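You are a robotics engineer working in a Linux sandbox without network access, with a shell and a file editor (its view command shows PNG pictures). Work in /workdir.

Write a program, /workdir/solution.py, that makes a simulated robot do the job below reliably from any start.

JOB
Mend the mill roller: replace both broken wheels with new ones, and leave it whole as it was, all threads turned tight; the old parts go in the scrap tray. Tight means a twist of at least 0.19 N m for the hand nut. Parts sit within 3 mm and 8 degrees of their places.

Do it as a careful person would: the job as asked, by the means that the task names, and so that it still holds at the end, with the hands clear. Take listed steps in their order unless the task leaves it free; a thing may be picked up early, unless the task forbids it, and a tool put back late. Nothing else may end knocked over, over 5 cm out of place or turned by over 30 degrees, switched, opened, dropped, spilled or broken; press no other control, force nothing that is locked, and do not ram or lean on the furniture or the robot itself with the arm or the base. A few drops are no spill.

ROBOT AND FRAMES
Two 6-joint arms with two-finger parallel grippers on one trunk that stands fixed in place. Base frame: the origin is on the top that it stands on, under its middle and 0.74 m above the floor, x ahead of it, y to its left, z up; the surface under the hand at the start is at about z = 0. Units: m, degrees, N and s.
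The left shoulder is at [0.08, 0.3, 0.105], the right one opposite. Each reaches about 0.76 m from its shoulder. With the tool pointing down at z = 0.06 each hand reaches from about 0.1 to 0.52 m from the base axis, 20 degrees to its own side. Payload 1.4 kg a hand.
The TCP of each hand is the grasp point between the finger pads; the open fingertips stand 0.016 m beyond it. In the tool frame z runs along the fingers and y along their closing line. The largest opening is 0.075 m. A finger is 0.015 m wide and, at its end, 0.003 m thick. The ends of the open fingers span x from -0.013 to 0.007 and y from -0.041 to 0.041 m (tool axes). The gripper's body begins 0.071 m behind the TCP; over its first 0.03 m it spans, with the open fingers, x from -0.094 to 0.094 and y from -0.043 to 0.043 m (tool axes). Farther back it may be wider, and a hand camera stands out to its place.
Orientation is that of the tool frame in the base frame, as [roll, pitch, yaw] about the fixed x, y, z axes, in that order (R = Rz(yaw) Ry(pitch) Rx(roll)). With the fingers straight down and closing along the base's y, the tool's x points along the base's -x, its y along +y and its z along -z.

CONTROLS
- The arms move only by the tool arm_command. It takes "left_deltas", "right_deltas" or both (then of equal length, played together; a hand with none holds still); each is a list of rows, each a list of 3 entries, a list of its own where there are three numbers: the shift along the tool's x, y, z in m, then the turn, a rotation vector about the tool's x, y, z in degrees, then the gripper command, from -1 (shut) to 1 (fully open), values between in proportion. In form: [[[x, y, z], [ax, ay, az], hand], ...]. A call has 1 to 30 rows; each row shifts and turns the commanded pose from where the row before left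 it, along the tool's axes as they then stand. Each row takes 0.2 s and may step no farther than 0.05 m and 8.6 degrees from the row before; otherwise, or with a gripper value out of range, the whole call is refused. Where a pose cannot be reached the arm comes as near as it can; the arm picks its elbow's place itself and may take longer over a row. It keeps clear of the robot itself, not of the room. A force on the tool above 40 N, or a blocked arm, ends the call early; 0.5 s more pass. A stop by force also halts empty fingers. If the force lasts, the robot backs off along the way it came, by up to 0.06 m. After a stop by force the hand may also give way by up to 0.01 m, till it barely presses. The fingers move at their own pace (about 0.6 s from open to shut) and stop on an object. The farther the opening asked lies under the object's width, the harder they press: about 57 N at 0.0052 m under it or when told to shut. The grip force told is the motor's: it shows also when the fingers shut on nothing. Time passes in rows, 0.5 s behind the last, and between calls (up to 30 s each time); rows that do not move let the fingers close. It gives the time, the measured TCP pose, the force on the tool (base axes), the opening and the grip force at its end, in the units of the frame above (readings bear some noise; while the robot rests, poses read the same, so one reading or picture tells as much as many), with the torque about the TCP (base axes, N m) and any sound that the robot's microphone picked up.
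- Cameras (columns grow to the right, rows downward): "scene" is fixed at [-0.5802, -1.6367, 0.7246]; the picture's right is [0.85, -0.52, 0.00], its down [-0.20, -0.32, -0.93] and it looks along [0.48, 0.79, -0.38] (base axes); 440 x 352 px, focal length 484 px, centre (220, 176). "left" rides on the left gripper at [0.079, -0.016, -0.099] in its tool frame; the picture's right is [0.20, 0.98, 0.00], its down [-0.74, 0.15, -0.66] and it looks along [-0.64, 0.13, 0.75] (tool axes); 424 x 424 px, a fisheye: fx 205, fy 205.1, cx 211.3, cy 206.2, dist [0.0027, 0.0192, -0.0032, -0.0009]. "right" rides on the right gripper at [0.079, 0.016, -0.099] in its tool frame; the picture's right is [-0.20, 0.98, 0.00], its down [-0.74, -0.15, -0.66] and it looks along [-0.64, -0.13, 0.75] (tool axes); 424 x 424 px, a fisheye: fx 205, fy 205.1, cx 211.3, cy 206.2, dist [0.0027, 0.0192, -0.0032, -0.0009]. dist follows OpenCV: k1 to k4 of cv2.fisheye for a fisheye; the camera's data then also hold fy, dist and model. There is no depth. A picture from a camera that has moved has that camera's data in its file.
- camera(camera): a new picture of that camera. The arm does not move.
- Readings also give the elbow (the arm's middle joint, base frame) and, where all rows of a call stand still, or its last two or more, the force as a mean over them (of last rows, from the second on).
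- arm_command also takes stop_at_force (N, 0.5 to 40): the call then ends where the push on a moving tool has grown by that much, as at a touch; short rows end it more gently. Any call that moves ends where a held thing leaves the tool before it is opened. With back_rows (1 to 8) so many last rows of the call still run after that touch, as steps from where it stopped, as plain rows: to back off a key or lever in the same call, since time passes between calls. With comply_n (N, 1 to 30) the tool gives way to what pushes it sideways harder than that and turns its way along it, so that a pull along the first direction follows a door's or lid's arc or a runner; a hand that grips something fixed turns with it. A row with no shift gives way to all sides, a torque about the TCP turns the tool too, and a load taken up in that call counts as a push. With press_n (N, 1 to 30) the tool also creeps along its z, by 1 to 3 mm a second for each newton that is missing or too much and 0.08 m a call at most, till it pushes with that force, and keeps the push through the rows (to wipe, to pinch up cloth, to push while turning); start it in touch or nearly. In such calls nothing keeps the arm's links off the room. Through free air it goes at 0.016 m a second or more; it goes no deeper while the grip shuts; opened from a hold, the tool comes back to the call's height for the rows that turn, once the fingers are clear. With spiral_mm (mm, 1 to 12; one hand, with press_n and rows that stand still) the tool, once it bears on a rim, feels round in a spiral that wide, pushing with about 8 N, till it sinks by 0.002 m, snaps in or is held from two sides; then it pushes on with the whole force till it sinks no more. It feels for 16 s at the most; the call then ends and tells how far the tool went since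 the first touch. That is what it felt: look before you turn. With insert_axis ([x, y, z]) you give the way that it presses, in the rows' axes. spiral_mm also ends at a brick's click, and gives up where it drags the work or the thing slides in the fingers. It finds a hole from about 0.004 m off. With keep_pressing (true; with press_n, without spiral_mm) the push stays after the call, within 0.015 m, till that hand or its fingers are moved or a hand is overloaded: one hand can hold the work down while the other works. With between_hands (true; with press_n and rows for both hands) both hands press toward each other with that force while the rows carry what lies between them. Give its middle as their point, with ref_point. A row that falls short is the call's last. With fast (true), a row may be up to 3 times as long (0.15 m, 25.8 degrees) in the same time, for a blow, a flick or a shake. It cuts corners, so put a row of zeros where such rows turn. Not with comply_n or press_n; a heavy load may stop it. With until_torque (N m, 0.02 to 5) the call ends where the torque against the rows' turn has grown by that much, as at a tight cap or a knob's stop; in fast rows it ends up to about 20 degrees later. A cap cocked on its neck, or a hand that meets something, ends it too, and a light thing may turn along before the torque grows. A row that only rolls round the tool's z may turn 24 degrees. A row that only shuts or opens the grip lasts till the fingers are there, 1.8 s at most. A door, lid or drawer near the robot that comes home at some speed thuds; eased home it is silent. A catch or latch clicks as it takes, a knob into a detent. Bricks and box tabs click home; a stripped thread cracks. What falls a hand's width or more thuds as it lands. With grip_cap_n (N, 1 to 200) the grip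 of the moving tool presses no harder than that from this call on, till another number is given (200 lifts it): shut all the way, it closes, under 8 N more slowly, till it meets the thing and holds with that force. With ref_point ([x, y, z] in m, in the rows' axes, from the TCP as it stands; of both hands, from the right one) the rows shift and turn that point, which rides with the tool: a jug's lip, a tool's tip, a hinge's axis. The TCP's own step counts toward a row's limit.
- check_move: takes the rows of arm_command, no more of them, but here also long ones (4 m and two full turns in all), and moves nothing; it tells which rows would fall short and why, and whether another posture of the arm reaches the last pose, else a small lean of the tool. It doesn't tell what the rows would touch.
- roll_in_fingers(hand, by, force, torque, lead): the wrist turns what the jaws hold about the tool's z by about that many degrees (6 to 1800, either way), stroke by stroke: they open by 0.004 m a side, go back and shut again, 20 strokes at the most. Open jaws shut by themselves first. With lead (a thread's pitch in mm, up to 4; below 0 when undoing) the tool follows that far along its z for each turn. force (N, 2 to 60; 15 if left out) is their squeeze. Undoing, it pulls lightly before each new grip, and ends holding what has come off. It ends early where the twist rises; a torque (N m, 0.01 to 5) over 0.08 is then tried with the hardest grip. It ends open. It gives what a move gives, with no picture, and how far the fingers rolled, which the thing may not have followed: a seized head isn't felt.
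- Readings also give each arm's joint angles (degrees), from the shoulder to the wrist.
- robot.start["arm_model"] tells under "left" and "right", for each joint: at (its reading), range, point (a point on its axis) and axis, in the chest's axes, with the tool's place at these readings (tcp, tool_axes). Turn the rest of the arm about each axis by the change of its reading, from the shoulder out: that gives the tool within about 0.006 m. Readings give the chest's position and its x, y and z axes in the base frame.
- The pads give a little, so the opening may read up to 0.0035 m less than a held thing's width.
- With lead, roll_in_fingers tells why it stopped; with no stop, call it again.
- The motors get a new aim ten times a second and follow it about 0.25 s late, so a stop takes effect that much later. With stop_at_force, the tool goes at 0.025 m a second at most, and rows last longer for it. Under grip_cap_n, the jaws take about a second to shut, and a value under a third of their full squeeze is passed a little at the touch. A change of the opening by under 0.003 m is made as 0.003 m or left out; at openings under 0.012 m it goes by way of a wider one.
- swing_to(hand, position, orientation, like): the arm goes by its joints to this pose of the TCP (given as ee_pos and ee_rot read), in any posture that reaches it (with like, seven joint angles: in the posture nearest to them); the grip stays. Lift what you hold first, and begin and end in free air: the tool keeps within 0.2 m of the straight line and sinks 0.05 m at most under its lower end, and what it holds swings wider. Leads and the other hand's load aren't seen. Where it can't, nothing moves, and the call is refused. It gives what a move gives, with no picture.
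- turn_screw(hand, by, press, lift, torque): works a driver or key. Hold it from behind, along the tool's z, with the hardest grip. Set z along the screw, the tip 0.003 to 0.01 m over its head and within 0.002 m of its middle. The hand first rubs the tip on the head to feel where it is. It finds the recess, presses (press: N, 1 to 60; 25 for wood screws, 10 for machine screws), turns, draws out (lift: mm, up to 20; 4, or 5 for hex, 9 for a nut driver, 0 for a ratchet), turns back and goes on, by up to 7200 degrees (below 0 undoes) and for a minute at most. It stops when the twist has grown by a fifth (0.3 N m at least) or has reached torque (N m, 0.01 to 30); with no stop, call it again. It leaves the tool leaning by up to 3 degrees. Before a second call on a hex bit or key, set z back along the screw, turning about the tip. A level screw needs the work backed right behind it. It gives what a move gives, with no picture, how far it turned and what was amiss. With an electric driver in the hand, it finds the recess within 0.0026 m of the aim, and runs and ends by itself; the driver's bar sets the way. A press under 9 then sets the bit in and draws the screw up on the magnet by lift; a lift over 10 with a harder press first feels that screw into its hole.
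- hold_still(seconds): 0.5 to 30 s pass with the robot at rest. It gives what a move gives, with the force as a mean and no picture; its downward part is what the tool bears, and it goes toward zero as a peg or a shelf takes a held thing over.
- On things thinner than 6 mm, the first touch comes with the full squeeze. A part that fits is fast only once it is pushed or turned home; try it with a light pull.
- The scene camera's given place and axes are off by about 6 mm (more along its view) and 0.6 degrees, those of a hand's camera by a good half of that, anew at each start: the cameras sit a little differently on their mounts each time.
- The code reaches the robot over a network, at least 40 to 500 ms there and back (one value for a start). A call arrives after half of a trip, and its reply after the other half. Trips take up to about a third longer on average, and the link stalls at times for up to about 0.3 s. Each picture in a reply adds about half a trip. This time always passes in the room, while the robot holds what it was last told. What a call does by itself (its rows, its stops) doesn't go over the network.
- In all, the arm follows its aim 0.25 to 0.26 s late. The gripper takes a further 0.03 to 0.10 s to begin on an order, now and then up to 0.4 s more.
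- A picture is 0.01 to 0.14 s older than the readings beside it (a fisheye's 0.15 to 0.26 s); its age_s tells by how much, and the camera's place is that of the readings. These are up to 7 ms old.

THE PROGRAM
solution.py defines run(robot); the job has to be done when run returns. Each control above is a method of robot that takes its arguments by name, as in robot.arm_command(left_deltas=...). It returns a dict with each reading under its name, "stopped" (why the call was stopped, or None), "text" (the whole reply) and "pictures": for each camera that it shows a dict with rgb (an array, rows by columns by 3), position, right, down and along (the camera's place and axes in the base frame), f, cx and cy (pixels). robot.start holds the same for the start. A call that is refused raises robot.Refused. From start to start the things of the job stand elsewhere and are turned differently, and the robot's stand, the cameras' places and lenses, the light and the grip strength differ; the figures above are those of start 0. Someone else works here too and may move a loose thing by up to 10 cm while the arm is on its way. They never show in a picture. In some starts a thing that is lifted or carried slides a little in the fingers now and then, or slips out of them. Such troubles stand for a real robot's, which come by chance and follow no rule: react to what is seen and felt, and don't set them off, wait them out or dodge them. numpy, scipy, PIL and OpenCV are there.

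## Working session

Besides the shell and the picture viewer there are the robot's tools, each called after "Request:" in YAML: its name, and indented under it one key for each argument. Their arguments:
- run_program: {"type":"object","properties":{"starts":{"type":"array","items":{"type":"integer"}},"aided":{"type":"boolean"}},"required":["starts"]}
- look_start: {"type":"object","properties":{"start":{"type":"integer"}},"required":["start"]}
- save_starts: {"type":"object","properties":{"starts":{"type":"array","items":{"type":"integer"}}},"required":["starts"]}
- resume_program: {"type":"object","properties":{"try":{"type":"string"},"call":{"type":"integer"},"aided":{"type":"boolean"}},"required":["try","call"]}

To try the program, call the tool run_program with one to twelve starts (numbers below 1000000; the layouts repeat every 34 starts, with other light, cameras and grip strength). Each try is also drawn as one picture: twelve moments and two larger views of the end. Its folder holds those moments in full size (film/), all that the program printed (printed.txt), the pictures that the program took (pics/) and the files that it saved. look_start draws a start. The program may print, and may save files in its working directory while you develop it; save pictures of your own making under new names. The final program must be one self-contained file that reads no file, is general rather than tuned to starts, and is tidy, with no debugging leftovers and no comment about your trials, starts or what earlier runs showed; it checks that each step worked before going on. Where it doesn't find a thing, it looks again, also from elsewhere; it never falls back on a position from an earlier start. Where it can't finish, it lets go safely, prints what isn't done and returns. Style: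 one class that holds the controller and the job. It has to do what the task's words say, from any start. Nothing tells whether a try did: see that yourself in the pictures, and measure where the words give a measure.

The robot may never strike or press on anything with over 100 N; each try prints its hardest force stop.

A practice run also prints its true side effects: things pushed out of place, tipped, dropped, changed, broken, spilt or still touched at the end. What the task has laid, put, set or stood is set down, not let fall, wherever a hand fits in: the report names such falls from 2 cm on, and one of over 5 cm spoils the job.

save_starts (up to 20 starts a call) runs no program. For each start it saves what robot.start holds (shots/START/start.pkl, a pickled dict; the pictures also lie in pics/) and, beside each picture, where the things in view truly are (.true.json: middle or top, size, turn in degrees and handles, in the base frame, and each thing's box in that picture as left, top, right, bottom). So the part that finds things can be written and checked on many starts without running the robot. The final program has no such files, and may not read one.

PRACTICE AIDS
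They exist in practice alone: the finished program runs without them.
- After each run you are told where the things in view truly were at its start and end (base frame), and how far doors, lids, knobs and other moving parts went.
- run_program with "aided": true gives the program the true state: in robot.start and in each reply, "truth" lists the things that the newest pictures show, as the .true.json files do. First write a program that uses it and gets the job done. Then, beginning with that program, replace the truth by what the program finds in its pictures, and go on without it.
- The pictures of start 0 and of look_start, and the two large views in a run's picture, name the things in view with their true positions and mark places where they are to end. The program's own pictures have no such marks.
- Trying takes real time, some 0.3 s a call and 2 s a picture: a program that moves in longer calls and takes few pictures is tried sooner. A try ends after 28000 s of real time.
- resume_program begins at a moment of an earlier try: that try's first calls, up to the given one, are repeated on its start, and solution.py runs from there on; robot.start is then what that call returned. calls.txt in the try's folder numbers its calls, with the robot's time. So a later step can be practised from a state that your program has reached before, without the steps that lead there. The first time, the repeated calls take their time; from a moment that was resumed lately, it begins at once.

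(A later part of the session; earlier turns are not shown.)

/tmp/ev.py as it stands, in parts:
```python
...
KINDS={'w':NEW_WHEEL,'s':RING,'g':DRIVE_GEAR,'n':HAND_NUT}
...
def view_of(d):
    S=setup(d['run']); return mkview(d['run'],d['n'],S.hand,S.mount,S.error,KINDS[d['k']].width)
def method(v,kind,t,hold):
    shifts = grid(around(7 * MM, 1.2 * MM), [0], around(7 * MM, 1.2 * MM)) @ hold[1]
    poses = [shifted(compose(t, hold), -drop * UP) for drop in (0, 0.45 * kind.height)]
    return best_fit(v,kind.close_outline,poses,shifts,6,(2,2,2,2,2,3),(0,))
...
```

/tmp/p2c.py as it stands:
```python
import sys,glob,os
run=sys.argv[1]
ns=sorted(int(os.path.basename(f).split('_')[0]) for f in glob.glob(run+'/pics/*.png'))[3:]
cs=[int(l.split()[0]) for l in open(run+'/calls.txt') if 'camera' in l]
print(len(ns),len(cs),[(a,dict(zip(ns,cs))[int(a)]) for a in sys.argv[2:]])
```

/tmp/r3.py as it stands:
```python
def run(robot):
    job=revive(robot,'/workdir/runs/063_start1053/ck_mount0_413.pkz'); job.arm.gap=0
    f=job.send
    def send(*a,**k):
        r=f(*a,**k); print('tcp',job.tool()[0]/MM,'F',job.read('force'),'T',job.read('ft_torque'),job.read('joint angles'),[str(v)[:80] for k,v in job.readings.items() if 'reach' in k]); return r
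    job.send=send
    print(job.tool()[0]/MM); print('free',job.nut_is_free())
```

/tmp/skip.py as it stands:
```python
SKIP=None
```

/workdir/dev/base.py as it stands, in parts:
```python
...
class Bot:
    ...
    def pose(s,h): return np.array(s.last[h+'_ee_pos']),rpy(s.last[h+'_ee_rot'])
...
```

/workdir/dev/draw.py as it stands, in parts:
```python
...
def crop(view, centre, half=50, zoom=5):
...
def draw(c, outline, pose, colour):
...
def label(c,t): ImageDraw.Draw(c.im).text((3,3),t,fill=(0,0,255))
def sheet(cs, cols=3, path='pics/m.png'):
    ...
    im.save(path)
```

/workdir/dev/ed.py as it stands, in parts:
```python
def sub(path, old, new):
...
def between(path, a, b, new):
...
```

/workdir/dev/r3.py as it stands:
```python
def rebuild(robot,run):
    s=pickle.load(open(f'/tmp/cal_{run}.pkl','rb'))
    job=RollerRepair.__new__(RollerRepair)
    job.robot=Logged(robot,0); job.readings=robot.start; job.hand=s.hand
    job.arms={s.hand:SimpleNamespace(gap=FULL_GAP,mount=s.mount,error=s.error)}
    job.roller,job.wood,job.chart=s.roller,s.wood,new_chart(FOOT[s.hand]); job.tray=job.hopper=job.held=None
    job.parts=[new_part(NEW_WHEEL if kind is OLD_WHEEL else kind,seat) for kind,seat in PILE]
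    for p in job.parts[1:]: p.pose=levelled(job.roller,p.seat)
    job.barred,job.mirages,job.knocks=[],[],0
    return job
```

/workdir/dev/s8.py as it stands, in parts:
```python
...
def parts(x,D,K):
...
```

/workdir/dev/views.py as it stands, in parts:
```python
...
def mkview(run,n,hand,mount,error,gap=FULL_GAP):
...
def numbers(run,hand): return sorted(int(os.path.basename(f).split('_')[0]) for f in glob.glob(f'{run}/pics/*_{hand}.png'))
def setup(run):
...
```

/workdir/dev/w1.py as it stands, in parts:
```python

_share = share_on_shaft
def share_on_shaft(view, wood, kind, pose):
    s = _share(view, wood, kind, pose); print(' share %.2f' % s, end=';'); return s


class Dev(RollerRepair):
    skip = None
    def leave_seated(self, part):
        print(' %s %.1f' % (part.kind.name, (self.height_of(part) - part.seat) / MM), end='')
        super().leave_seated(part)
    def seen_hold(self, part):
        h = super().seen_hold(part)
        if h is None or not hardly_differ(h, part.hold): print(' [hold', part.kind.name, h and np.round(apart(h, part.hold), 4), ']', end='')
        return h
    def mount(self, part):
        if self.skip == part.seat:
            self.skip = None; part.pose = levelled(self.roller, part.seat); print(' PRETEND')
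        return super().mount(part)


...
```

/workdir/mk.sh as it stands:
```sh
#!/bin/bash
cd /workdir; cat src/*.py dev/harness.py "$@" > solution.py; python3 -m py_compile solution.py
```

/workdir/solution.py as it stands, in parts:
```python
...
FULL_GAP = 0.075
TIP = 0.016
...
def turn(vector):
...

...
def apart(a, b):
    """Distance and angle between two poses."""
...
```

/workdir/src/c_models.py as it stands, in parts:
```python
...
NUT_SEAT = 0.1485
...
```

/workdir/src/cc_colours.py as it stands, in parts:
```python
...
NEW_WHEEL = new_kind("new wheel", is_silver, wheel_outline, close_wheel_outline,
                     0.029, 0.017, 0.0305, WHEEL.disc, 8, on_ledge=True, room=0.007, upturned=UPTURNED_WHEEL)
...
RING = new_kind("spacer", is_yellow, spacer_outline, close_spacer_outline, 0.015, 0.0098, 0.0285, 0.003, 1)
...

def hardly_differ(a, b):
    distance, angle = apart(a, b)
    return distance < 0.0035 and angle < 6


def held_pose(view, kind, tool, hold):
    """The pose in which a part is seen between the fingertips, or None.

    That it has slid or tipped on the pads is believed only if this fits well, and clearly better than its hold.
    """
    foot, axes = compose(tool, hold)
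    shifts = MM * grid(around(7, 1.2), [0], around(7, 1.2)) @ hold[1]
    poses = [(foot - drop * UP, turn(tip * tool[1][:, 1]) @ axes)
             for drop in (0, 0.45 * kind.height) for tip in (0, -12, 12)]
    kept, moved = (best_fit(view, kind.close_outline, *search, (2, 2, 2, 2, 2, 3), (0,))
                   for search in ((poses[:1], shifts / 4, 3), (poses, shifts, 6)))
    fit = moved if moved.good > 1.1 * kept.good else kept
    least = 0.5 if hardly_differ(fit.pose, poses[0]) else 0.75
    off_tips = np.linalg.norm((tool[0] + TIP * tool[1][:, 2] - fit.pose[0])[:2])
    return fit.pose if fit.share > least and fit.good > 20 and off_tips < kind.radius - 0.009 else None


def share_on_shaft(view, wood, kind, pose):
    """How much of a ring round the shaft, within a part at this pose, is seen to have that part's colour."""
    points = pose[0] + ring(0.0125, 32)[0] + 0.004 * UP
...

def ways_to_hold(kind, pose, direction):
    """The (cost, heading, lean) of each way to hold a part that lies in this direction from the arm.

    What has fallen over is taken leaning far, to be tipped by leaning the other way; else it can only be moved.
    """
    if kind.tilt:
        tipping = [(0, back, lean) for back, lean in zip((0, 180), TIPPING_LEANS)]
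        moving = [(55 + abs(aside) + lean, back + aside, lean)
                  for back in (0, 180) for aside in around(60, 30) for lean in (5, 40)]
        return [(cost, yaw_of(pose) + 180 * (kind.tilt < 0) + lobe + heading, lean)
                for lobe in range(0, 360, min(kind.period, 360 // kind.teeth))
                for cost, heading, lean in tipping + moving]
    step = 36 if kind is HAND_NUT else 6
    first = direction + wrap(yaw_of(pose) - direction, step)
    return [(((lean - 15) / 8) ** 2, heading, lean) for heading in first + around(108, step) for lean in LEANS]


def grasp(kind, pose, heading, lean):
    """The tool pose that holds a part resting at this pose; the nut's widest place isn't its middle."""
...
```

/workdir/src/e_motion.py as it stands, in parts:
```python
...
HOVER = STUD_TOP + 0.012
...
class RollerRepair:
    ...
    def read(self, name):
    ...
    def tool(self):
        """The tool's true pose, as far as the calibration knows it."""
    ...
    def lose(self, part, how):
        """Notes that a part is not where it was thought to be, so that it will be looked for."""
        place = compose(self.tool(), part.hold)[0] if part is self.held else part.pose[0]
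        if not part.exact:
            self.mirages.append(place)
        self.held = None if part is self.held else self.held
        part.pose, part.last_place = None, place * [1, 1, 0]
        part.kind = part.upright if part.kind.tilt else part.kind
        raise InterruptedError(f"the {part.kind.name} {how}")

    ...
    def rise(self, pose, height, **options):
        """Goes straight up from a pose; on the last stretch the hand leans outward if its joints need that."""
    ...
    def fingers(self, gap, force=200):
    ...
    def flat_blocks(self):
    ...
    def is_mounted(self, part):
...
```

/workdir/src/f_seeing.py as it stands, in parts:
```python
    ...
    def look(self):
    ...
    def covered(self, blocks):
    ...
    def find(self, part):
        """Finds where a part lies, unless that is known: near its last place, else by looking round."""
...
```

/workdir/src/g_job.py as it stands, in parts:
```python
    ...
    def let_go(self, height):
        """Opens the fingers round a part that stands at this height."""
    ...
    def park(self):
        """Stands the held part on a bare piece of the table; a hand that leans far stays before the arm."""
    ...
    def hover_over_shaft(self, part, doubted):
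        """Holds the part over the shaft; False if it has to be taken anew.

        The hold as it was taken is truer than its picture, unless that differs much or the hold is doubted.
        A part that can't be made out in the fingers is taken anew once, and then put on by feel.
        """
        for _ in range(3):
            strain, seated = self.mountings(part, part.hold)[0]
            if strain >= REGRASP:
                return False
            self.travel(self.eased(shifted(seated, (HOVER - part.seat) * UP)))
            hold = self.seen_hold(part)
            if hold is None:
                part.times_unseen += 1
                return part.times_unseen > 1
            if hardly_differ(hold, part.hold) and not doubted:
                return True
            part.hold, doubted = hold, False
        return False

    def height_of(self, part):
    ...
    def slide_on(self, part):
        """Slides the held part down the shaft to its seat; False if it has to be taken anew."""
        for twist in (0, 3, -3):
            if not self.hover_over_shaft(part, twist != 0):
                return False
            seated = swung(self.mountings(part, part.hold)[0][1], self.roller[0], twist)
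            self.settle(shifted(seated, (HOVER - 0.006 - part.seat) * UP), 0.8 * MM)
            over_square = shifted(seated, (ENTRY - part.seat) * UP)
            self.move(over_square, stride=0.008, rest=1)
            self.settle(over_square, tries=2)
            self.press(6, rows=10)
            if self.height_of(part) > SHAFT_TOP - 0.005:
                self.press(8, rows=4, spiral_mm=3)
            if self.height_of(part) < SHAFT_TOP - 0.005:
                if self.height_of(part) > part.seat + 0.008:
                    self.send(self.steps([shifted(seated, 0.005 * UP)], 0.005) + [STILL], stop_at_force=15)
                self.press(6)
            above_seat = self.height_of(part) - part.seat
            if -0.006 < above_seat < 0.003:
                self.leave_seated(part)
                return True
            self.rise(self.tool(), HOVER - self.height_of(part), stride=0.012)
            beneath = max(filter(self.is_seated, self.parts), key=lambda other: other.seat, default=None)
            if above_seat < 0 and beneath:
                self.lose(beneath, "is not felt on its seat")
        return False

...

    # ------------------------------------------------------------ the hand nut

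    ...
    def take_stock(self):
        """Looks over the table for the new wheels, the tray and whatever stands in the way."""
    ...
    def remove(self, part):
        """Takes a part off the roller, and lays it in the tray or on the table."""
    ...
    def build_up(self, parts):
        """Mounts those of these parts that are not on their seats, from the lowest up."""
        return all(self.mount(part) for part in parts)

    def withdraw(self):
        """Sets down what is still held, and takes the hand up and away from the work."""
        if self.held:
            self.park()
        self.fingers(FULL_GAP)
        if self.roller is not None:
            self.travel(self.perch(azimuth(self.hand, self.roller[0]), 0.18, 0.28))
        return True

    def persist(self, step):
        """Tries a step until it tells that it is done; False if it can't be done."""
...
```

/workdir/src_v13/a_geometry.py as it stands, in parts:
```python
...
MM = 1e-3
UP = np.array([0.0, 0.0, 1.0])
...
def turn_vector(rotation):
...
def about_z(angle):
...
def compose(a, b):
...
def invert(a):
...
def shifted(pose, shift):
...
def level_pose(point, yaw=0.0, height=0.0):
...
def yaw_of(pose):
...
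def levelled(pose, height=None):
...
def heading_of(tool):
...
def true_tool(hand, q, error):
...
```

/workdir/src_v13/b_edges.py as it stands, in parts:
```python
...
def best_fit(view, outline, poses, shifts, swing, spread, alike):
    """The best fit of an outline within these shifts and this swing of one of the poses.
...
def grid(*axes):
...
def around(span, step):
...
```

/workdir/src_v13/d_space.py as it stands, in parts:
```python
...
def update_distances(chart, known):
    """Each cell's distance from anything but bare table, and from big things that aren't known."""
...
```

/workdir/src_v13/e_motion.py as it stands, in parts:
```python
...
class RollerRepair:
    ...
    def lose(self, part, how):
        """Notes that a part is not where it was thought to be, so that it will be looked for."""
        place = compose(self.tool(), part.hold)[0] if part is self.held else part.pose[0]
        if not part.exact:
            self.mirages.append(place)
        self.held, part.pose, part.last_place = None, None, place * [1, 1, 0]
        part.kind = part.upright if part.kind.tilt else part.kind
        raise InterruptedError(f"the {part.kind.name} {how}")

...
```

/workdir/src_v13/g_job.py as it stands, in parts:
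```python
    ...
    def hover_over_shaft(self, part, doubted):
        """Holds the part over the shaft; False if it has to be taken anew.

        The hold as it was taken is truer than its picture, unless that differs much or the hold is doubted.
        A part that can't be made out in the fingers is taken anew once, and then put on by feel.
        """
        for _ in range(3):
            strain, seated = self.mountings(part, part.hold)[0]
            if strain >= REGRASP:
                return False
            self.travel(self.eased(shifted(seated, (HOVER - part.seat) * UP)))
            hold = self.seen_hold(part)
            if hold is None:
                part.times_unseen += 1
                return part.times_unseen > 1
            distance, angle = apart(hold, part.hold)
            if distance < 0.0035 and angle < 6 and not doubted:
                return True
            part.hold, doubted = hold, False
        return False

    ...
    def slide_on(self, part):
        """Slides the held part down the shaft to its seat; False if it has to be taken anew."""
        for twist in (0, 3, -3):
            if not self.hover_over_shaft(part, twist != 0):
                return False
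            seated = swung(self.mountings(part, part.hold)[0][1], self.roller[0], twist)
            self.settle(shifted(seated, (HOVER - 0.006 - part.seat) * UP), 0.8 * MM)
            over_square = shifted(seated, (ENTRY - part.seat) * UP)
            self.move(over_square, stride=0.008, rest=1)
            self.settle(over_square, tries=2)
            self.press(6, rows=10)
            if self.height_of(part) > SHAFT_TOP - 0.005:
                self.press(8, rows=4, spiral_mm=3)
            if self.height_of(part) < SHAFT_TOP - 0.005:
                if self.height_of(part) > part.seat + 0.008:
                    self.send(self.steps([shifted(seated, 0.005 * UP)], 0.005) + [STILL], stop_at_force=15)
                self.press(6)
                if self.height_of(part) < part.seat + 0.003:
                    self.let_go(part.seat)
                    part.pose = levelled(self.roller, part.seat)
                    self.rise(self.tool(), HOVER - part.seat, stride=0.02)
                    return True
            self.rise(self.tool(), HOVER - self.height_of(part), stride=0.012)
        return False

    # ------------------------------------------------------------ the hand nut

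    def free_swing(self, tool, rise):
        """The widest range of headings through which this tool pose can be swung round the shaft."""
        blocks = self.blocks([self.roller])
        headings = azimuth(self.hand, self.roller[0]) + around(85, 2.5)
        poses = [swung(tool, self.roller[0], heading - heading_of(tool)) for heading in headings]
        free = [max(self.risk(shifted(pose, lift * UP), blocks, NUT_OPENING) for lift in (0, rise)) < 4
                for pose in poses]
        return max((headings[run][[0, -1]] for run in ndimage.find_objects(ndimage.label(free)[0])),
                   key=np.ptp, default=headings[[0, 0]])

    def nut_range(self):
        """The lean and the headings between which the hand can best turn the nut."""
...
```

Request:
run_program:
  starts: [102002,68032]

```text
start 102002: the program ran to its end; ended at 956 s after 545 calls; force stops 0; side effects: none; picture: runs/088_start102002/film.png
truly, at the start (base frame, m): crusher wheel middle [0.194, 0.159, 0.034], turned 45.0 degrees; crusher wheel middle [0.194, 0.159, 0.061], turned 45.0 degrees; crusher wheel middle [0.093, 0.054, 0.009], turned -16.0 degrees; crusher wheel middle [0.235, -0.048, 0.009], turned 17.0 degrees; drive gear middle [0.194, 0.159, 0.141], turned 45.0 degrees; hand nut middle [0.196, 0.158, 0.163], turned 45.0 degrees; broken wheel middle [0.194, 0.159, 0.088], turned 45.0 degrees; broken wheel middle [0.194, 0.159, 0.115], turned 45.0 degrees; scrap top [0.431, 0.346, 0.004], turned 45.0 degrees; scrap tray middle [0.431, 0.346, 0.015], turned 45.0 degrees; leaflet middle [0.248, 0.577, 0.133], turned 30.0 degrees
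truly, at the end (base frame, m): crusher wheel middle [0.195, 0.159, 0.034], turned 46.0 degrees; crusher wheel middle [0.195, 0.159, 0.061], turned 46.0 degrees; crusher wheel middle [0.194, 0.159, 0.115], turned 45.0 degrees; crusher wheel middle [0.195, 0.159, 0.088], turned 44.0 degrees; drive gear middle [0.194, 0.159, 0.141], turned 47.0 degrees; hand nut middle [0.196, 0.16, 0.163], turned 106.0 degrees; broken wheel middle [0.412, 0.32, 0.013], turned 110.0 degrees; broken wheel middle [0.461, 0.369, 0.013], turned 115.0 degrees; scrap top [0.431, 0.346, 0.004], turned 45.0 degrees; scrap tray middle [0.431, 0.346, 0.015], turned 45.0 degrees; leaflet middle [0.248, 0.577, 0.133], turned 30.0 degrees
 new wheel 0.4 share 0.95; spacer -2.1 share 0.48; new wheel 1.4 share 0.81; spacer -2.0 share 0.52; gear 0.2 share 0.86;The roller is mended.

start 68032: the program ran to its end; ended at 1090 s after 582 calls; force stops 0; side effects: none; picture: runs/088_start68032/film.png
truly, at the start (base frame, m): crusher wheel middle [0.225, -0.2, 0.034], turned -90.0 degrees; spacer middle [0.225, -0.2, 0.048], turned -90.0 degrees; crusher wheel middle [0.225, -0.2, 0.061], turned -90.0 degrees; spacer middle [0.225, -0.2, 0.075], turned -90.0 degrees; crusher wheel middle [0.147, 0.189, 0.009], turned -65.0 degrees; spacer middle [0.225, -0.2, 0.101], turned -90.0 degrees; crusher wheel middle [0.02, -0.107, 0.009], turned 125.0 degrees; spacer middle [0.225, -0.2, 0.128], turned -90.0 degrees; drive gear middle [0.225, -0.2, 0.141], turned -90.0 degrees; hand nut middle [0.223, -0.2, 0.163], turned -90.0 degrees; broken wheel middle [0.225, -0.2, 0.088], turned -90.0 degrees; broken wheel middle [0.225, -0.2, 0.115], turned -90.0 degrees; scrap top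 [0.19, -0.5, 0.004], turned -90.0 degrees; leaflet middle [0.478, -0.354, 0.133], turned -103.0 degrees; apple mill hopper middle [0.5, 0.24, 0.072], turned -82.0 degrees; scrap tray middle [0.19, -0.5, 0.015], turned -90.0 degrees
truly, at the end (base frame, m): crusher wheel middle [0.225, -0.2, 0.034], turned -90.0 degrees; spacer middle [0.225, -0.2, 0.048], turned -90.0 degrees; crusher wheel middle [0.225, -0.2, 0.061], turned -90.0 degrees; spacer middle [0.225, -0.2, 0.075], turned -90.0 degrees; crusher wheel middle [0.225, -0.2, 0.088], turned 180.0 degrees; spacer middle [0.225, -0.2, 0.101], turned -90.0 degrees; crusher wheel middle [0.225, -0.2, 0.115], turned 0.0 degrees; spacer middle [0.225, -0.2, 0.128], turned -90.0 degrees; drive gear middle [0.225, -0.2, 0.141], turned -89.0 degrees; hand nut middle [0.223, -0.2, 0.163], turned -102.0 degrees; broken wheel middle [0.193, -0.465, 0.013], turned 158.0 degrees; broken wheel middle [0.191, -0.535, 0.013], turned 164.0 degrees; scrap top [0.19, -0.5, 0.004], turned -90.0 degrees; leaflet middle [0.478, -0.354, 0.133], turned -103.0 degrees; scrap tray middle [0.19, -0.5, 0.015], turned -90.0 degrees; apple mill hopper middle [0.5, 0.24, 0.072], turned -82.0 degrees
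 new wheel 1.7 share 1.00; spacer -0.9 share 1.00; new wheel -0.4 share 1.00; spacer -1.5 share 1.00; gear 0.8 share 1.00;The roller is mended.
```

```bash
cd /workdir && python3 /tmp/p2c.py runs/085_start68032 365 && cat > dev/w2.py <<'E'

def run(robot):
    name = '085_start68032' if robot.start['right_ee_pos'][1] > 0 else '085_start102002'
    job = rebuild(robot, name); job.__class__ = Dev
    rebuilt = job.parts[::-1]
    for p in rebuilt[0 if '68032' in name else 2:]: p.pose = None
    update_distances(job.chart, job.covered(job.flat_blocks()))
    job.rise(job.tool(), 0.03)
    job.take_stock()
    if '68032' in name and rebuilt[0].pose[0][1] < 0.1:
        rebuilt[0].pose, rebuilt[2].pose = rebuilt[2].pose, rebuilt[0].pose
    print([(p.kind.name, (p.pose[0] / MM).round()) for p in rebuilt])
    for count in range(1, 2 if '68032' in name else 6):
        print(count, job.persist(partial(job.build_up, rebuilt[:count])))
    job.withdraw()
E
./mk.sh dev/w1.py dev/r3.py dev/w2.py
```

```text
189 189 [('365', 319)]
```

Request:
resume_program:
  try: "085_start102002"
  call: 337

```text
start 102002: the program ran to its end; ended at 725 s after 96 calls; force stops 0; side effects: none; picture: runs/089_start102002/film.png
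truly, at the start (base frame, m): crusher wheel middle [0.194, 0.159, 0.034], turned 45.0 degrees; crusher wheel middle [0.194, 0.159, 0.061], turned 45.0 degrees; crusher wheel middle [0.093, 0.054, 0.009], turned -16.0 degrees; crusher wheel middle [0.235, -0.048, 0.009], turned 17.0 degrees; drive gear middle [0.194, 0.159, 0.141], turned 45.0 degrees; hand nut middle [0.196, 0.158, 0.163], turned 45.0 degrees; broken wheel middle [0.194, 0.159, 0.088], turned 45.0 degrees; broken wheel middle [0.194, 0.159, 0.115], turned 45.0 degrees; scrap top [0.431, 0.346, 0.004], turned 45.0 degrees; scrap tray middle [0.431, 0.346, 0.015], turned 45.0 degrees; leaflet middle [0.248, 0.577, 0.133], turned 30.0 degrees
truly, at the end (base frame, m): crusher wheel middle [0.195, 0.159, 0.034], turned 45.0 degrees; crusher wheel middle [0.195, 0.159, 0.061], turned 45.0 degrees; crusher wheel middle [0.194, 0.159, 0.105], turned 46.0 degrees; spacer middle [0.216, 0.438, 0.015], turned 41.0 degrees; crusher wheel middle [0.195, 0.159, 0.088], turned 45.0 degrees; drive gear middle [0.194, 0.159, 0.131], turned 46.0 degrees; hand nut middle [0.311, 0.25, 0.014], turned 8.0 degrees; broken wheel middle [0.413, 0.322, 0.013], turned 109.0 degrees; broken wheel middle [0.461, 0.375, 0.013], turned 115.0 degrees; scrap top [0.431, 0.346, 0.004], turned 45.0 degrees; scrap tray middle [0.431, 0.346, 0.015], turned 45.0 degrees; leaflet middle [0.248, 0.577, 0.133], turned 30.0 degrees
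[('new wheel', array([204., 161.,  80.])), ('spacer', array([204., 161.,  96.])), ('new wheel', array([103.,  60.,  12.])), ('spacer', array([188.,  26.,  12.])), ('gear', array([348., 163.,  12.])), ('hand nut', array([323., 259.,  12.]))]
1 True
2 True
 new wheel 0.7 share 1.00;3 True
 spacer -4.5 share 0.33;4 True
 gear -2.2 share 0.71;5 True
```

```bash
cd /workdir && cat > /tmp/h.py <<'E'
import os; os.environ['LIB']='1'
exec(open('/tmp/ev.py').read())
SEQ=[('w',0.08),('s',0.0965),('w',0.1065),('s',0.123),('g',0.133),('n',NUT_SEAT)]
items=[]
for run in sorted({d['run'] for d in D}):
    X=[d for d in D if d['run']==run and d['j']==0]
    if ''.join(d['k'] for d in X)!='wswsgn': continue
    items+=[(X[i+1],i) for i in (0,2,4)]
def two(a):
    d,i=a; S=setup(d['run']); v=view_of(d); kind=KINDS[SEQ[i][0]]
    fs=[best_fit(v,kind.close_outline,[levelled(S.roller,SEQ[i][1]-drop)],MM*grid(around(1,1),around(1,1),[0]),0,[0.3]*6,(0,)) for drop in (0,RING.height)]
    return d['run'],i,fs[0].share,fs[1].share
with Pool(2) as P: O=P.map(two,items,4)
for i in (0,2,4):
    A=100*np.array([o[2:] for o in O if o[1]==i and not o[0].endswith('102002')])
    print(SEQ[i],np.percentile(A[:,0],[0,2,10,50]),np.percentile(A[:,1],[50,90,98,100]),np.percentile(A[:,0]-A[:,1],[0,2,10,50]),[np.round(o[2:],2).tolist() for o in O if o[1]==i and o[0].endswith('102002')])
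E
python3 /tmp/h.py
```

```text
('w', 0.08) [55.8 56.7 58.9 63. ] [29.  43.9 47.4 48.1] [11.6 13.4 21.7 34.7] [[0.71, 0.27]]
('w', 0.1065) [56.4 59.4 62.7 68.7] [30.1 36.9 39.8 42.9] [21.4 23.5 30.7 37.8] [[0.39, 0.77]]
('g', 0.133) [44.7 46.8 51.9 61.2] [29.1 37.6 43.2 46.8] [ 7.4  8.8 17.1 31.2] [[0.38, 0.63]]
```

Request:
resume_program:
  try: "085_start68032"
  call: 318

```text
start 68032: the program ran to its end; ended at 811 s after 128 calls; force stops 0; side effects: none; picture: runs/090_start68032/film.png
truly, at the start (base frame, m): crusher wheel middle [0.225, -0.2, 0.034], turned -90.0 degrees; spacer middle [0.225, -0.2, 0.048], turned -90.0 degrees; crusher wheel middle [0.225, -0.2, 0.061], turned -90.0 degrees; spacer middle [0.225, -0.2, 0.075], turned -90.0 degrees; crusher wheel middle [0.147, 0.189, 0.009], turned -65.0 degrees; spacer middle [0.225, -0.2, 0.101], turned -90.0 degrees; crusher wheel middle [0.02, -0.107, 0.009], turned 125.0 degrees; spacer middle [0.225, -0.2, 0.128], turned -90.0 degrees; drive gear middle [0.225, -0.2, 0.141], turned -90.0 degrees; hand nut middle [0.223, -0.2, 0.163], turned -90.0 degrees; broken wheel middle [0.225, -0.2, 0.088], turned -90.0 degrees; broken wheel middle [0.225, -0.2, 0.115], turned -90.0 degrees; scrap top [0.19, -0.5, 0.004], turned -90.0 degrees; leaflet middle [0.478, -0.354, 0.133], turned -103.0 degrees; apple mill hopper middle [0.5, 0.24, 0.072], turned -82.0 degrees; scrap tray middle [0.19, -0.5, 0.015], turned -90.0 degrees
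truly, at the end (base frame, m): crusher wheel middle [0.225, -0.2, 0.035], turned -90.0 degrees; spacer middle [0.225, -0.2, 0.048], turned -90.0 degrees; crusher wheel middle [0.225, -0.2, 0.061], turned -90.0 degrees; spacer middle [0.225, -0.2, 0.075], turned -90.0 degrees; crusher wheel middle [0.225, -0.2, 0.088], turned 91.0 degrees; spacer middle [0.121, -0.092, 0.005], turned -60.0 degrees; crusher wheel middle [0.02, -0.107, 0.009], turned 125.0 degrees; spacer middle [0.188, 0.037, 0.005], turned -50.0 degrees; drive gear middle [0.296, -0.027, 0.008], turned -68.0 degrees; hand nut middle [0.203, -0.06, 0.014], turned -137.0 degrees; broken wheel middle [0.191, -0.465, 0.013], turned 158.0 degrees; broken wheel middle [0.191, -0.532, 0.013], turned 163.0 degrees; scrap top [0.19, -0.5, 0.004], turned -90.0 degrees; leaflet middle [0.478, -0.354, 0.133], turned -103.0 degrees; scrap tray middle [0.19, -0.5, 0.015], turned -90.0 degrees; apple mill hopper middle [0.5, 0.24, 0.072], turned -82.0 degrees
[('new wheel', array([154., 269.,  12.])), ('spacer', array([115., -91.,  12.])), ('new wheel', array([  17., -105.,   12.])), ('spacer', array([182.,  38.,  12.])), ('gear', array([290., -28.,  12.])), ('hand nut', array([194., -60.,  12.]))]
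 [hold new wheel None ]Trying again: the new wheel slipped out of the fingers
 share 0.00;Trying again: the new wheel is not seen where it was
Trying again: the new wheel is not seen where it was
 new wheel 0.8 share 1.00;1 True
```

```bash
cd /workdir && python3 - <<'E'
exec(open('dev/ed.py').read())
between('src/g_job.py','''            above_seat = self''','    # ------------------------------------------------------------ the hand nut','''                if self.height_of(part) < part.seat + 0.003:
                    self.leave_seated(part)
                    return True
            self.rise(self.tool(), HOVER - self.height_of(part), stride=0.012)
        return False

    def leave_seated(self, part):
        """Lets the part go on its seat and looks at it; if it has sunk for want of a spacer, it comes off again."""
        beneath = max(filter(self.is_seated, self.parts), key=lambda other: other.seat, default=None)
        self.let_go(part.seat)
        part.pose = levelled(self.roller, part.seat)
        self.rise(self.tool(), HOVER - part.seat, stride=0.02, rest=2)
        view = self.look()
        if beneath and beneath.kind is RING and has_sunk(view, part.kind, part.pose):
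            part.pose = levelled(self.roller, beneath.seat)
            beneath.pose, beneath.last_place = None, self.roller[0]
            raise InterruptedError(f"the spacer under the {part.kind.name} is missing")
        if share_on_shaft(view, self.wood, part.kind, part.pose) < 0.15:
            self.lose(part, "is not seen on its seat")

''')
sub('src/cc_colours.py','def ways_to_hold(','''def has_sunk(view, kind, pose):
    """Whether a wheel or gear is seen a spacer's height below this pose, rather than at it."""
    shifts = MM * grid(around(1, 1), around(1, 1), [0])
    seated, sunk = (best_fit(view, kind.close_outline, [shifted(pose, -drop * UP)], shifts, 0, [0.3] * 6, (0,))
                    for drop in (0, RING.height))
    return sunk.share > max(seated.share, 0.5)


def ways_to_hold(''')
E
cat > /tmp/a.py <<'E'
import os; os.environ['LIB']='1'
exec(open('/tmp/ev.py').read())
run='runs/090_start68032'; S=setup('runs/085_start68032'); cs=[]
def lean_of(t):
    z=about_z(-heading_of(t))@t[1][:,2]; return math.degrees(math.atan2(z[0],-z[2]))
prev=None
for n in numbers(run,'right'):
    v=mkview(run,n,'right',S.mount,S.error,0.031); t=true_tool('right',v.q,S.error)
    if t[0][2]<0.206:
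        print(n,t[0]/MM,round(heading_of(t)),round(lean_of(t))); c=crop(v,(210,160),70,3); label(c,str(n)); cs.append(c)
        if t[0][2]>0.18:
            pose=level_pose((0,0),yaw_of(S.roller)-heading_of(t)); hold=compose(invert(grasp(NEW_WHEEL,pose,0,5*round(lean_of(prev)/5))),pose); hold=(hold[0]-0.002*hold[1][:,2],hold[1])
            f=method(v,NEW_WHEEL,t,hold); nom=compose(t,hold); A=about_z(-heading_of(t))
            print('   ',f.share,A@(f.pose[0]-nom[0])/MM,A@turn_vector(f.pose[1]@nom[1].T)); draw(c,close_wheel_outline,f.pose,(255,0,0))
        prev=t
sheet(cs[:12],4)
E
python3 /tmp/a.py
```

```text
390 [160.2 257.8  96.2] -241 40
393 [158.7 254.9  34.4] -245 40
404 [ 212.  -197.6  194.4] 1 41
    0.711864406779661 [ 1.8  0.2 -0.3] [0.7 3.8 0.8]
406 [ 249.2 -328.6   88.3] -40 41
413 [ 254.7 -329.8   83.2] -36 25
415 [ 256.9 -342.6   56.9] 32 30
430 [ 281.2 -346.7   97.2] -30 30
433 [ 277.1 -352.4   50.9] 57 45
439 [ 273.2 -353.6   96.9] 17 35
442 [ 277.2 -356.3   50.1] 58 45
449 [ 276.  -346.7   94.9] -17 25
452 [ 277.6 -354.7   52.5] 57 45
462 [ 102.2 -654.4   94.5] 5 -34
471 [ 115.7 -654.1   86.6] -78 15
474 [ 121.1 -656.6   49.2] -67 15
486 [ 215.6 -198.6  196.1] 18 15
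    0.8363636363636363 [ 1.4 -0.  -0.3] [0.5 1.  1.9]
497 [ 215.9 -195.8  195.1] 18 16
    0.3541666666666667 [-0.8  0.6 11. ] [-1.6  1.1  1.4]
```

View /workdir/pics/m.png

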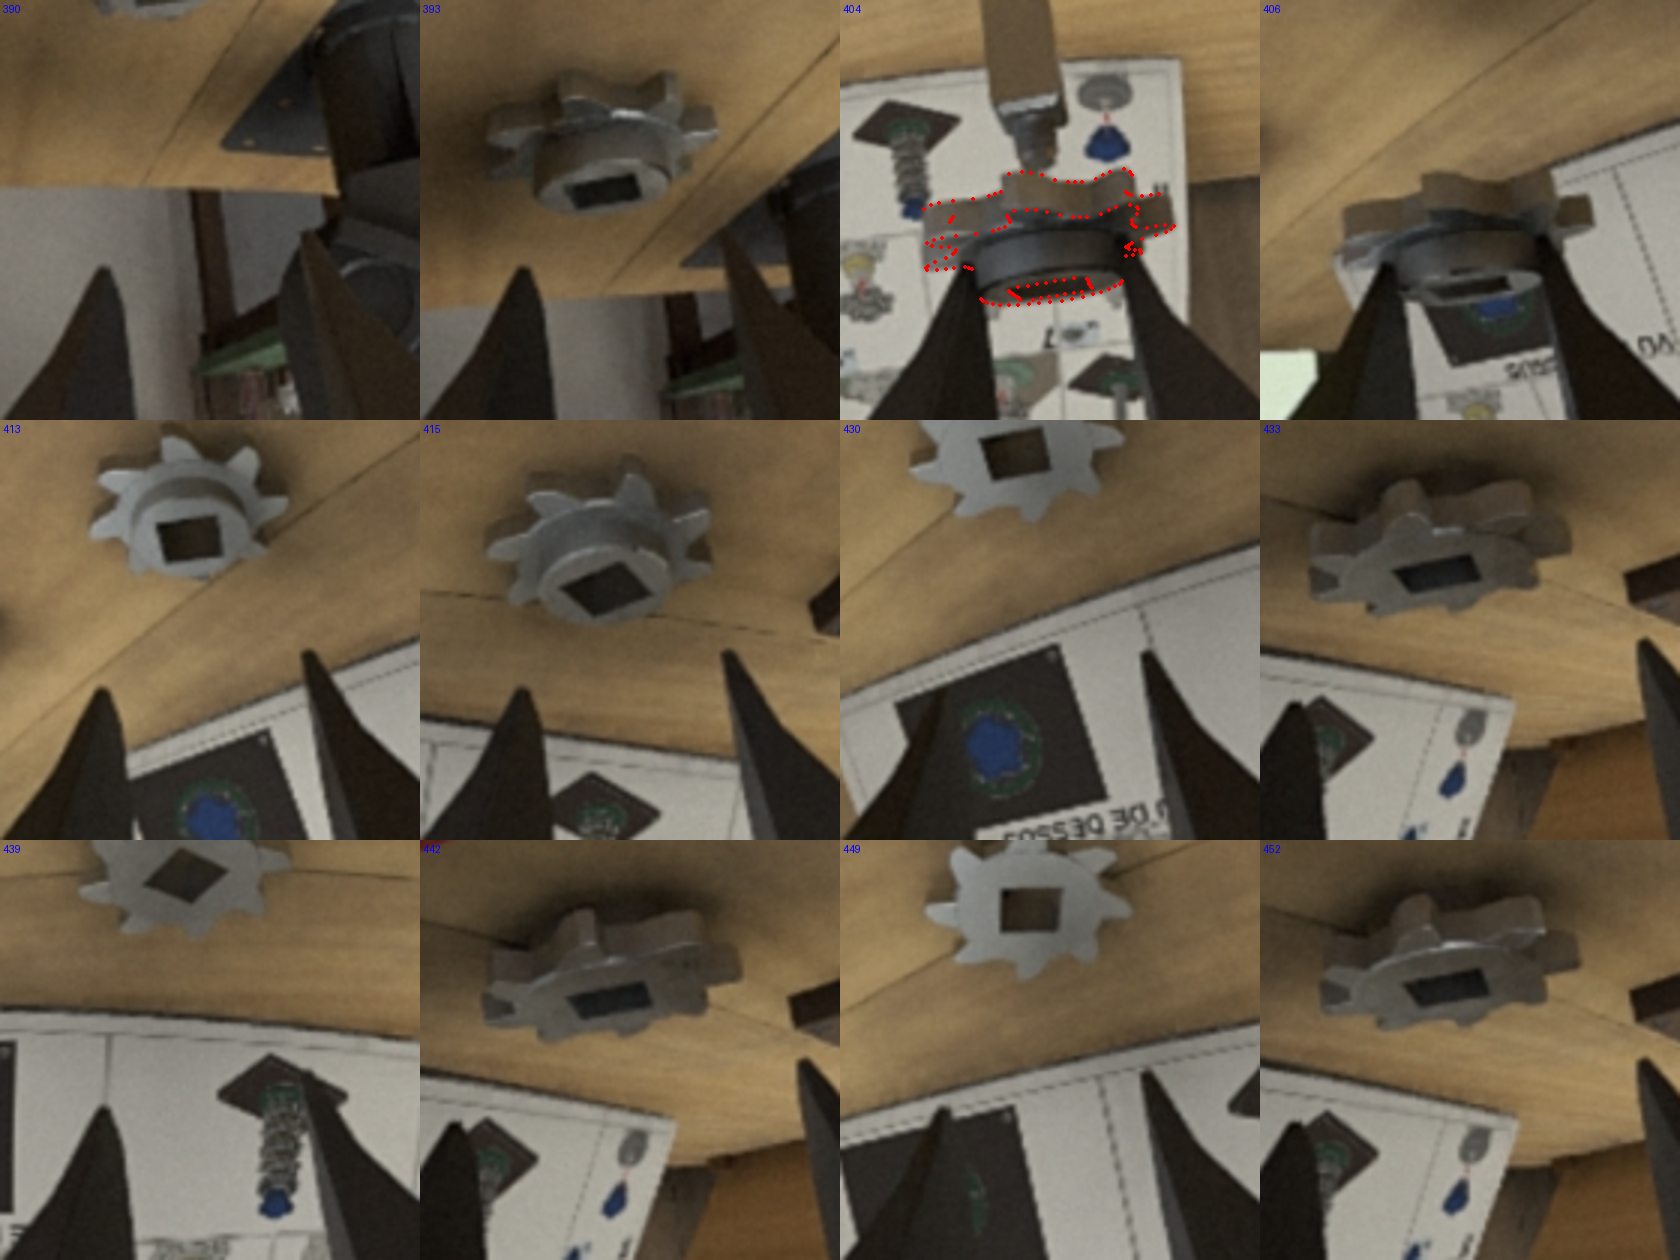

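```bash
cd /workdir && python3 - <<'E'
exec(open('dev/ed.py').read())
between('src/cc_colours.py','def hardly_differ(','def held_pose(','')
between('src/cc_colours.py','def held_pose(','def share_on_shaft(','''def held_pose(view, kind, tool, hold):
    """The pose of a part between the fingertips, where it may have slid or tipped, or None if it isn't made out.

    Only a good fit can correct the hold; a fair one can but confirm it.
    """
    foot, axes = compose(tool, hold)
    shifts = MM * grid(around(7, 1.2), [0], around(7, 1.2)) @ hold[1]
    poses = [(foot - drop * UP, turn(tip * tool[1][:, 1]) @ axes)
             for drop in (0, 0.45 * kind.height) for tip in (0, -12, 12)]
    kept, moved = (best_fit(view, kind.close_outline, *search, (2, 2, 2, 2, 2, 3), (0,))
                   for search in ((poses[:1], shifts / 4, 3), (poses, shifts, 6)))
    fit = moved if moved.good > 1.1 * kept.good else kept
    off_tips = np.linalg.norm((tool[0] + TIP * tool[1][:, 2] - fit.pose[0])[:2])
    if fit.share > 0.75 and off_tips < kind.radius - 0.009:
        return fit.pose
    return poses[0] if kept.share > 0.5 and apart(kept.pose, fit.pose)[0] < 0.003 else None


''')
sub('src/g_job.py','''            if hardly_differ(hold, part.hold) and not doubted:
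''','''            distance, angle = apart(hold, part.hold)
            if distance < 0.0035 and angle < 6 and not doubted:
''')
sub('src/f_seeing.py','''        if self.held:
            self.park()
        self.fingers(FULL_GAP)
''','''        self.fingers(FULL_GAP)
''')
sub('src/e_motion.py','''        self.held = None if part is self.held else self.held
        part.pose, part.last_place = None, place * [1, 1, 0]
''','''        self.held, part.pose, part.last_place = None, None, place * [1, 1, 0]
''')
sub('src/g_job.py','''            beneath.pose, beneath.last_place = None, self.roller[0]
            raise InterruptedError(f"the spacer under the {part.kind.name} is missing")
''','''            self.lose(beneath, f"is missing under the {part.kind.name}")
''')
sub('src/g_job.py','"""Lets the part go on its seat and looks at it; if it has sunk for want of a spacer, it comes off again."""','"""Lets the part go on its seat, and checks in a picture that it stays there."""')
sub('src/g_job.py','''        """Mounts those of these parts that are not on their seats, from the lowest up."""
''','''        """Mounts the last of these parts; it has to come off again if one beneath it turns out to be missing."""
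        *lower, top = parts
        if not all(map(self.is_seated, lower)):
            self.find(top)
            if self.is_mounted(top) or self.held is top:
                self.remove(top)
''')
sub('dev/w1.py','not hardly_differ(h, part.hold)','apart(h, part.hold)[0] > 0.0035 or apart(h, part.hold)[1] > 6')
sub('dev/w1.py','''        if self.skip == part.seat:
            self.skip = None;''','''        if part.seat in self.skip:
            self.skip.remove(part.seat);''')
sub('dev/w1.py','    skip = None','    skip = []')
E
cat src/*.py > solution.py; python3 dev/lint.py solution.py | tail -2; python3 /tmp/d.py; diff -r src_v13 src | grep -c '^[<>]'; echo "SKIP=[0.0965,0.123]" > /tmp/skip.py; ./mk.sh dev/w1.py /tmp/skip.py
```

```text
1974 lines; long: []
[]
w 145 share [100. 100. 100. 100. 100.] med [0. 0. 0. 0. 0. 0.] mad [0.2 0.  0.1 0.1 0.1 0.1]
s 141 share [100. 100. 100. 100. 100.] med [ 0.  -0.1  0.1  0.   2.4 -0.2] mad [0.7 0.2 0.6 0.4 0.9 1.9]
g 72 share [  0. 100. 100. 100. 100.] med [-0.6  0.2  0.8  0.   1.7  0.2] mad [0.7 0.1 0.7 0.2 0.6 0.5]
n 70 share [100. 100. 100. 100. 100.] med [-0.1  0.   0.7 -0.3  0.3 -0.3] mad [0.8 0.2 0.9 0.6 0.8 1.1]
060_start1023 351 w 0 1 1 [ 3.   0.2 -3.7] [-0.2  0.5 -0.3]
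060_start1026 426 n 3 1 1 [ 4.7 -1.1  0.6] [  0.4 -12.4  -6.4]
060_start1026 428 n 4 1 1 [ 4.  -0.9  0.8] [ -0.2 -11.7  -6.9]
060_start1026 430 n 5 1 1 [ 3.9 -0.8  0.8] [  0.1 -11.6  -6.5]
062_start1044 368 w 0 1 1 [ 3.6  0.4 -2.3] [  0.4 -10.4   0.7]
069_start34019 377 s 0 1 1 [ 0.1 -0.1  1.2] [-0.   3.7  8.6]
069_start34024 354 w 0 1 1 [ 2.2  0.2 -3.6] [ -0.4 -11.6  -6.9]
085_start102002 370 s 2 0 0 [0. 0. 0.] [0. 0. 0.]
085_start102002 372 s 3 1 1 [3.1 0.2 0.5] [ -1.9 -10.6   8.2]
085_start68018 437 s 0 1 1 [ 1.1 -0.2  0.1] [0.3 2.3 8.2]
085_start68029 434 g 0 1 1 [-0.9  0.3 -4.8] [0.1 5.  2.4]
085_start68030 512 g 0 0 0 [0. 0. 0.] [0. 0. 0.]
100
```

Request:
run_program:
  starts: [102002,68032]

```text
start 102002: the program ran to its end; ended at 1154 s after 679 calls; force stops 0; side effects: none; picture: runs/091_start102002/film.png
truly, at the start (base frame, m): crusher wheel middle [0.194, 0.159, 0.034], turned 45.0 degrees; crusher wheel middle [0.194, 0.159, 0.061], turned 45.0 degrees; crusher wheel middle [0.093, 0.054, 0.009], turned -16.0 degrees; crusher wheel middle [0.235, -0.048, 0.009], turned 17.0 degrees; drive gear middle [0.194, 0.159, 0.141], turned 45.0 degrees; hand nut middle [0.196, 0.158, 0.163], turned 45.0 degrees; broken wheel middle [0.194, 0.159, 0.088], turned 45.0 degrees; broken wheel middle [0.194, 0.159, 0.115], turned 45.0 degrees; scrap top [0.431, 0.346, 0.004], turned 45.0 degrees; scrap tray middle [0.431, 0.346, 0.015], turned 45.0 degrees; leaflet middle [0.248, 0.577, 0.133], turned 30.0 degrees
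truly, at the end (base frame, m): crusher wheel middle [0.195, 0.159, 0.034], turned 45.0 degrees; crusher wheel middle [0.195, 0.159, 0.061], turned 45.0 degrees; crusher wheel middle [0.195, 0.159, 0.115], turned 45.0 degrees; crusher wheel middle [0.195, 0.159, 0.088], turned 45.0 degrees; drive gear middle [0.194, 0.159, 0.141], turned 46.0 degrees; hand nut middle [0.196, 0.16, 0.163], turned 106.0 degrees; broken wheel middle [0.411, 0.321, 0.013], turned 109.0 degrees; broken wheel middle [0.463, 0.372, 0.013], turned 115.0 degrees; scrap top [0.431, 0.346, 0.004], turned 45.0 degrees; scrap tray middle [0.431, 0.346, 0.015], turned 45.0 degrees; leaflet middle [0.248, 0.577, 0.133], turned 30.0 degrees
Trying again: the gear slipped out of the fingers
 share 0.90; new wheel 0.6 share 1.00; PRETEND
 [hold new wheel [0.   0.65] ] new wheel -5.2Trying again: the spacer is missing under the new wheel
 share 0.00; spacer -1.3 share 0.55; [hold new wheel [0.   0.66] ] new wheel -1.6 share 0.90; PRETEND
 gear -3.9Trying again: the spacer is missing under the gear
 share 0.00; spacer -1.8 share 0.48; gear -0.9 share 0.86;The roller is mended.

start 68032: the program ran to its end; ended at 1323 s after 725 calls; force stops 0; side effects: none; picture: runs/091_start68032/film.png
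truly, at the start (base frame, m): crusher wheel middle [0.225, -0.2, 0.034], turned -90.0 degrees; spacer middle [0.225, -0.2, 0.048], turned -90.0 degrees; crusher wheel middle [0.225, -0.2, 0.061], turned -90.0 degrees; spacer middle [0.225, -0.2, 0.075], turned -90.0 degrees; crusher wheel middle [0.147, 0.189, 0.009], turned -65.0 degrees; spacer middle [0.225, -0.2, 0.101], turned -90.0 degrees; crusher wheel middle [0.02, -0.107, 0.009], turned 125.0 degrees; spacer middle [0.225, -0.2, 0.128], turned -90.0 degrees; drive gear middle [0.225, -0.2, 0.141], turned -90.0 degrees; hand nut middle [0.223, -0.2, 0.163], turned -90.0 degrees; broken wheel middle [0.225, -0.2, 0.088], turned -90.0 degrees; broken wheel middle [0.225, -0.2, 0.115], turned -90.0 degrees; scrap top [0.19, -0.5, 0.004], turned -90.0 degrees; leaflet middle [0.478, -0.354, 0.133], turned -103.0 degrees; apple mill hopper middle [0.5, 0.24, 0.072], turned -82.0 degrees; scrap tray middle [0.19, -0.5, 0.015], turned -90.0 degrees
truly, at the end (base frame, m): crusher wheel middle [0.225, -0.2, 0.034], turned -90.0 degrees; spacer middle [0.225, -0.2, 0.048], turned -90.0 degrees; crusher wheel middle [0.225, -0.2, 0.061], turned -90.0 degrees; spacer middle [0.225, -0.2, 0.075], turned -90.0 degrees; crusher wheel middle [0.225, -0.2, 0.088], turned 180.0 degrees; spacer middle [0.225, -0.2, 0.101], turned -89.0 degrees; crusher wheel middle [0.225, -0.2, 0.115], turned -92.0 degrees; spacer middle [0.225, -0.2, 0.128], turned -91.0 degrees; drive gear middle [0.225, -0.2, 0.141], turned -180.0 degrees; hand nut middle [0.223, -0.201, 0.163], turned -67.0 degrees; broken wheel middle [0.192, -0.465, 0.013], turned 158.0 degrees; broken wheel middle [0.196, -0.535, 0.013], turned 163.0 degrees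; scrap top [0.19, -0.5, 0.004], turned -90.0 degrees; leaflet middle [0.478, -0.354, 0.133], turned -103.0 degrees; scrap tray middle [0.19, -0.5, 0.015], turned -90.0 degrees; apple mill hopper middle [0.5, 0.24, 0.072], turned -82.0 degrees
 new wheel 1.7 share 1.00; PRETEND
Trying again: the new wheel is not seen where it was
Trying again: the new wheel slipped out of the fingers
 new wheel -7.3Trying again: the spacer is missing under the new wheel
 share 0.00; spacer -1.4 share 1.00; new wheel 1.7 share 1.00; PRETEND
 gear -4.9Trying again: the spacer is missing under the gear
 share 0.00; spacer -1.6 share 1.00; gear -0.4 share 1.00;The roller is mended.
```

```bash
cd /workdir && cat src/*.py > solution.py && wc -l solution.py && python3 dev/lint.py solution.py; ls; [ -d src_v14 ] || cp -r src src_v14; cp solution.py final_v14.py; python3 -c "import ast;ast.parse(open('solution.py').read())"; grep -n "open(\|pickle\|imwrite\|truth" solution.py | head
```

```text
1973 solution.py
unused: ['__init__']
dups: []
unused in finger_outline {'eye'}
unused in upturned_wheel_outline {'eye'}
unused in broken_wheel_outline {'eye'}
1974 lines; long: []
[]
__pycache__
dev
final_v13.py
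keep
mk.sh
pics
runs
shots
solution.py
src
src_v10
src_v11
src_v12
src_v13
src_v4
src_v5
src_v6
src_v7
src_v8
src_v9
start0
summ.py
```

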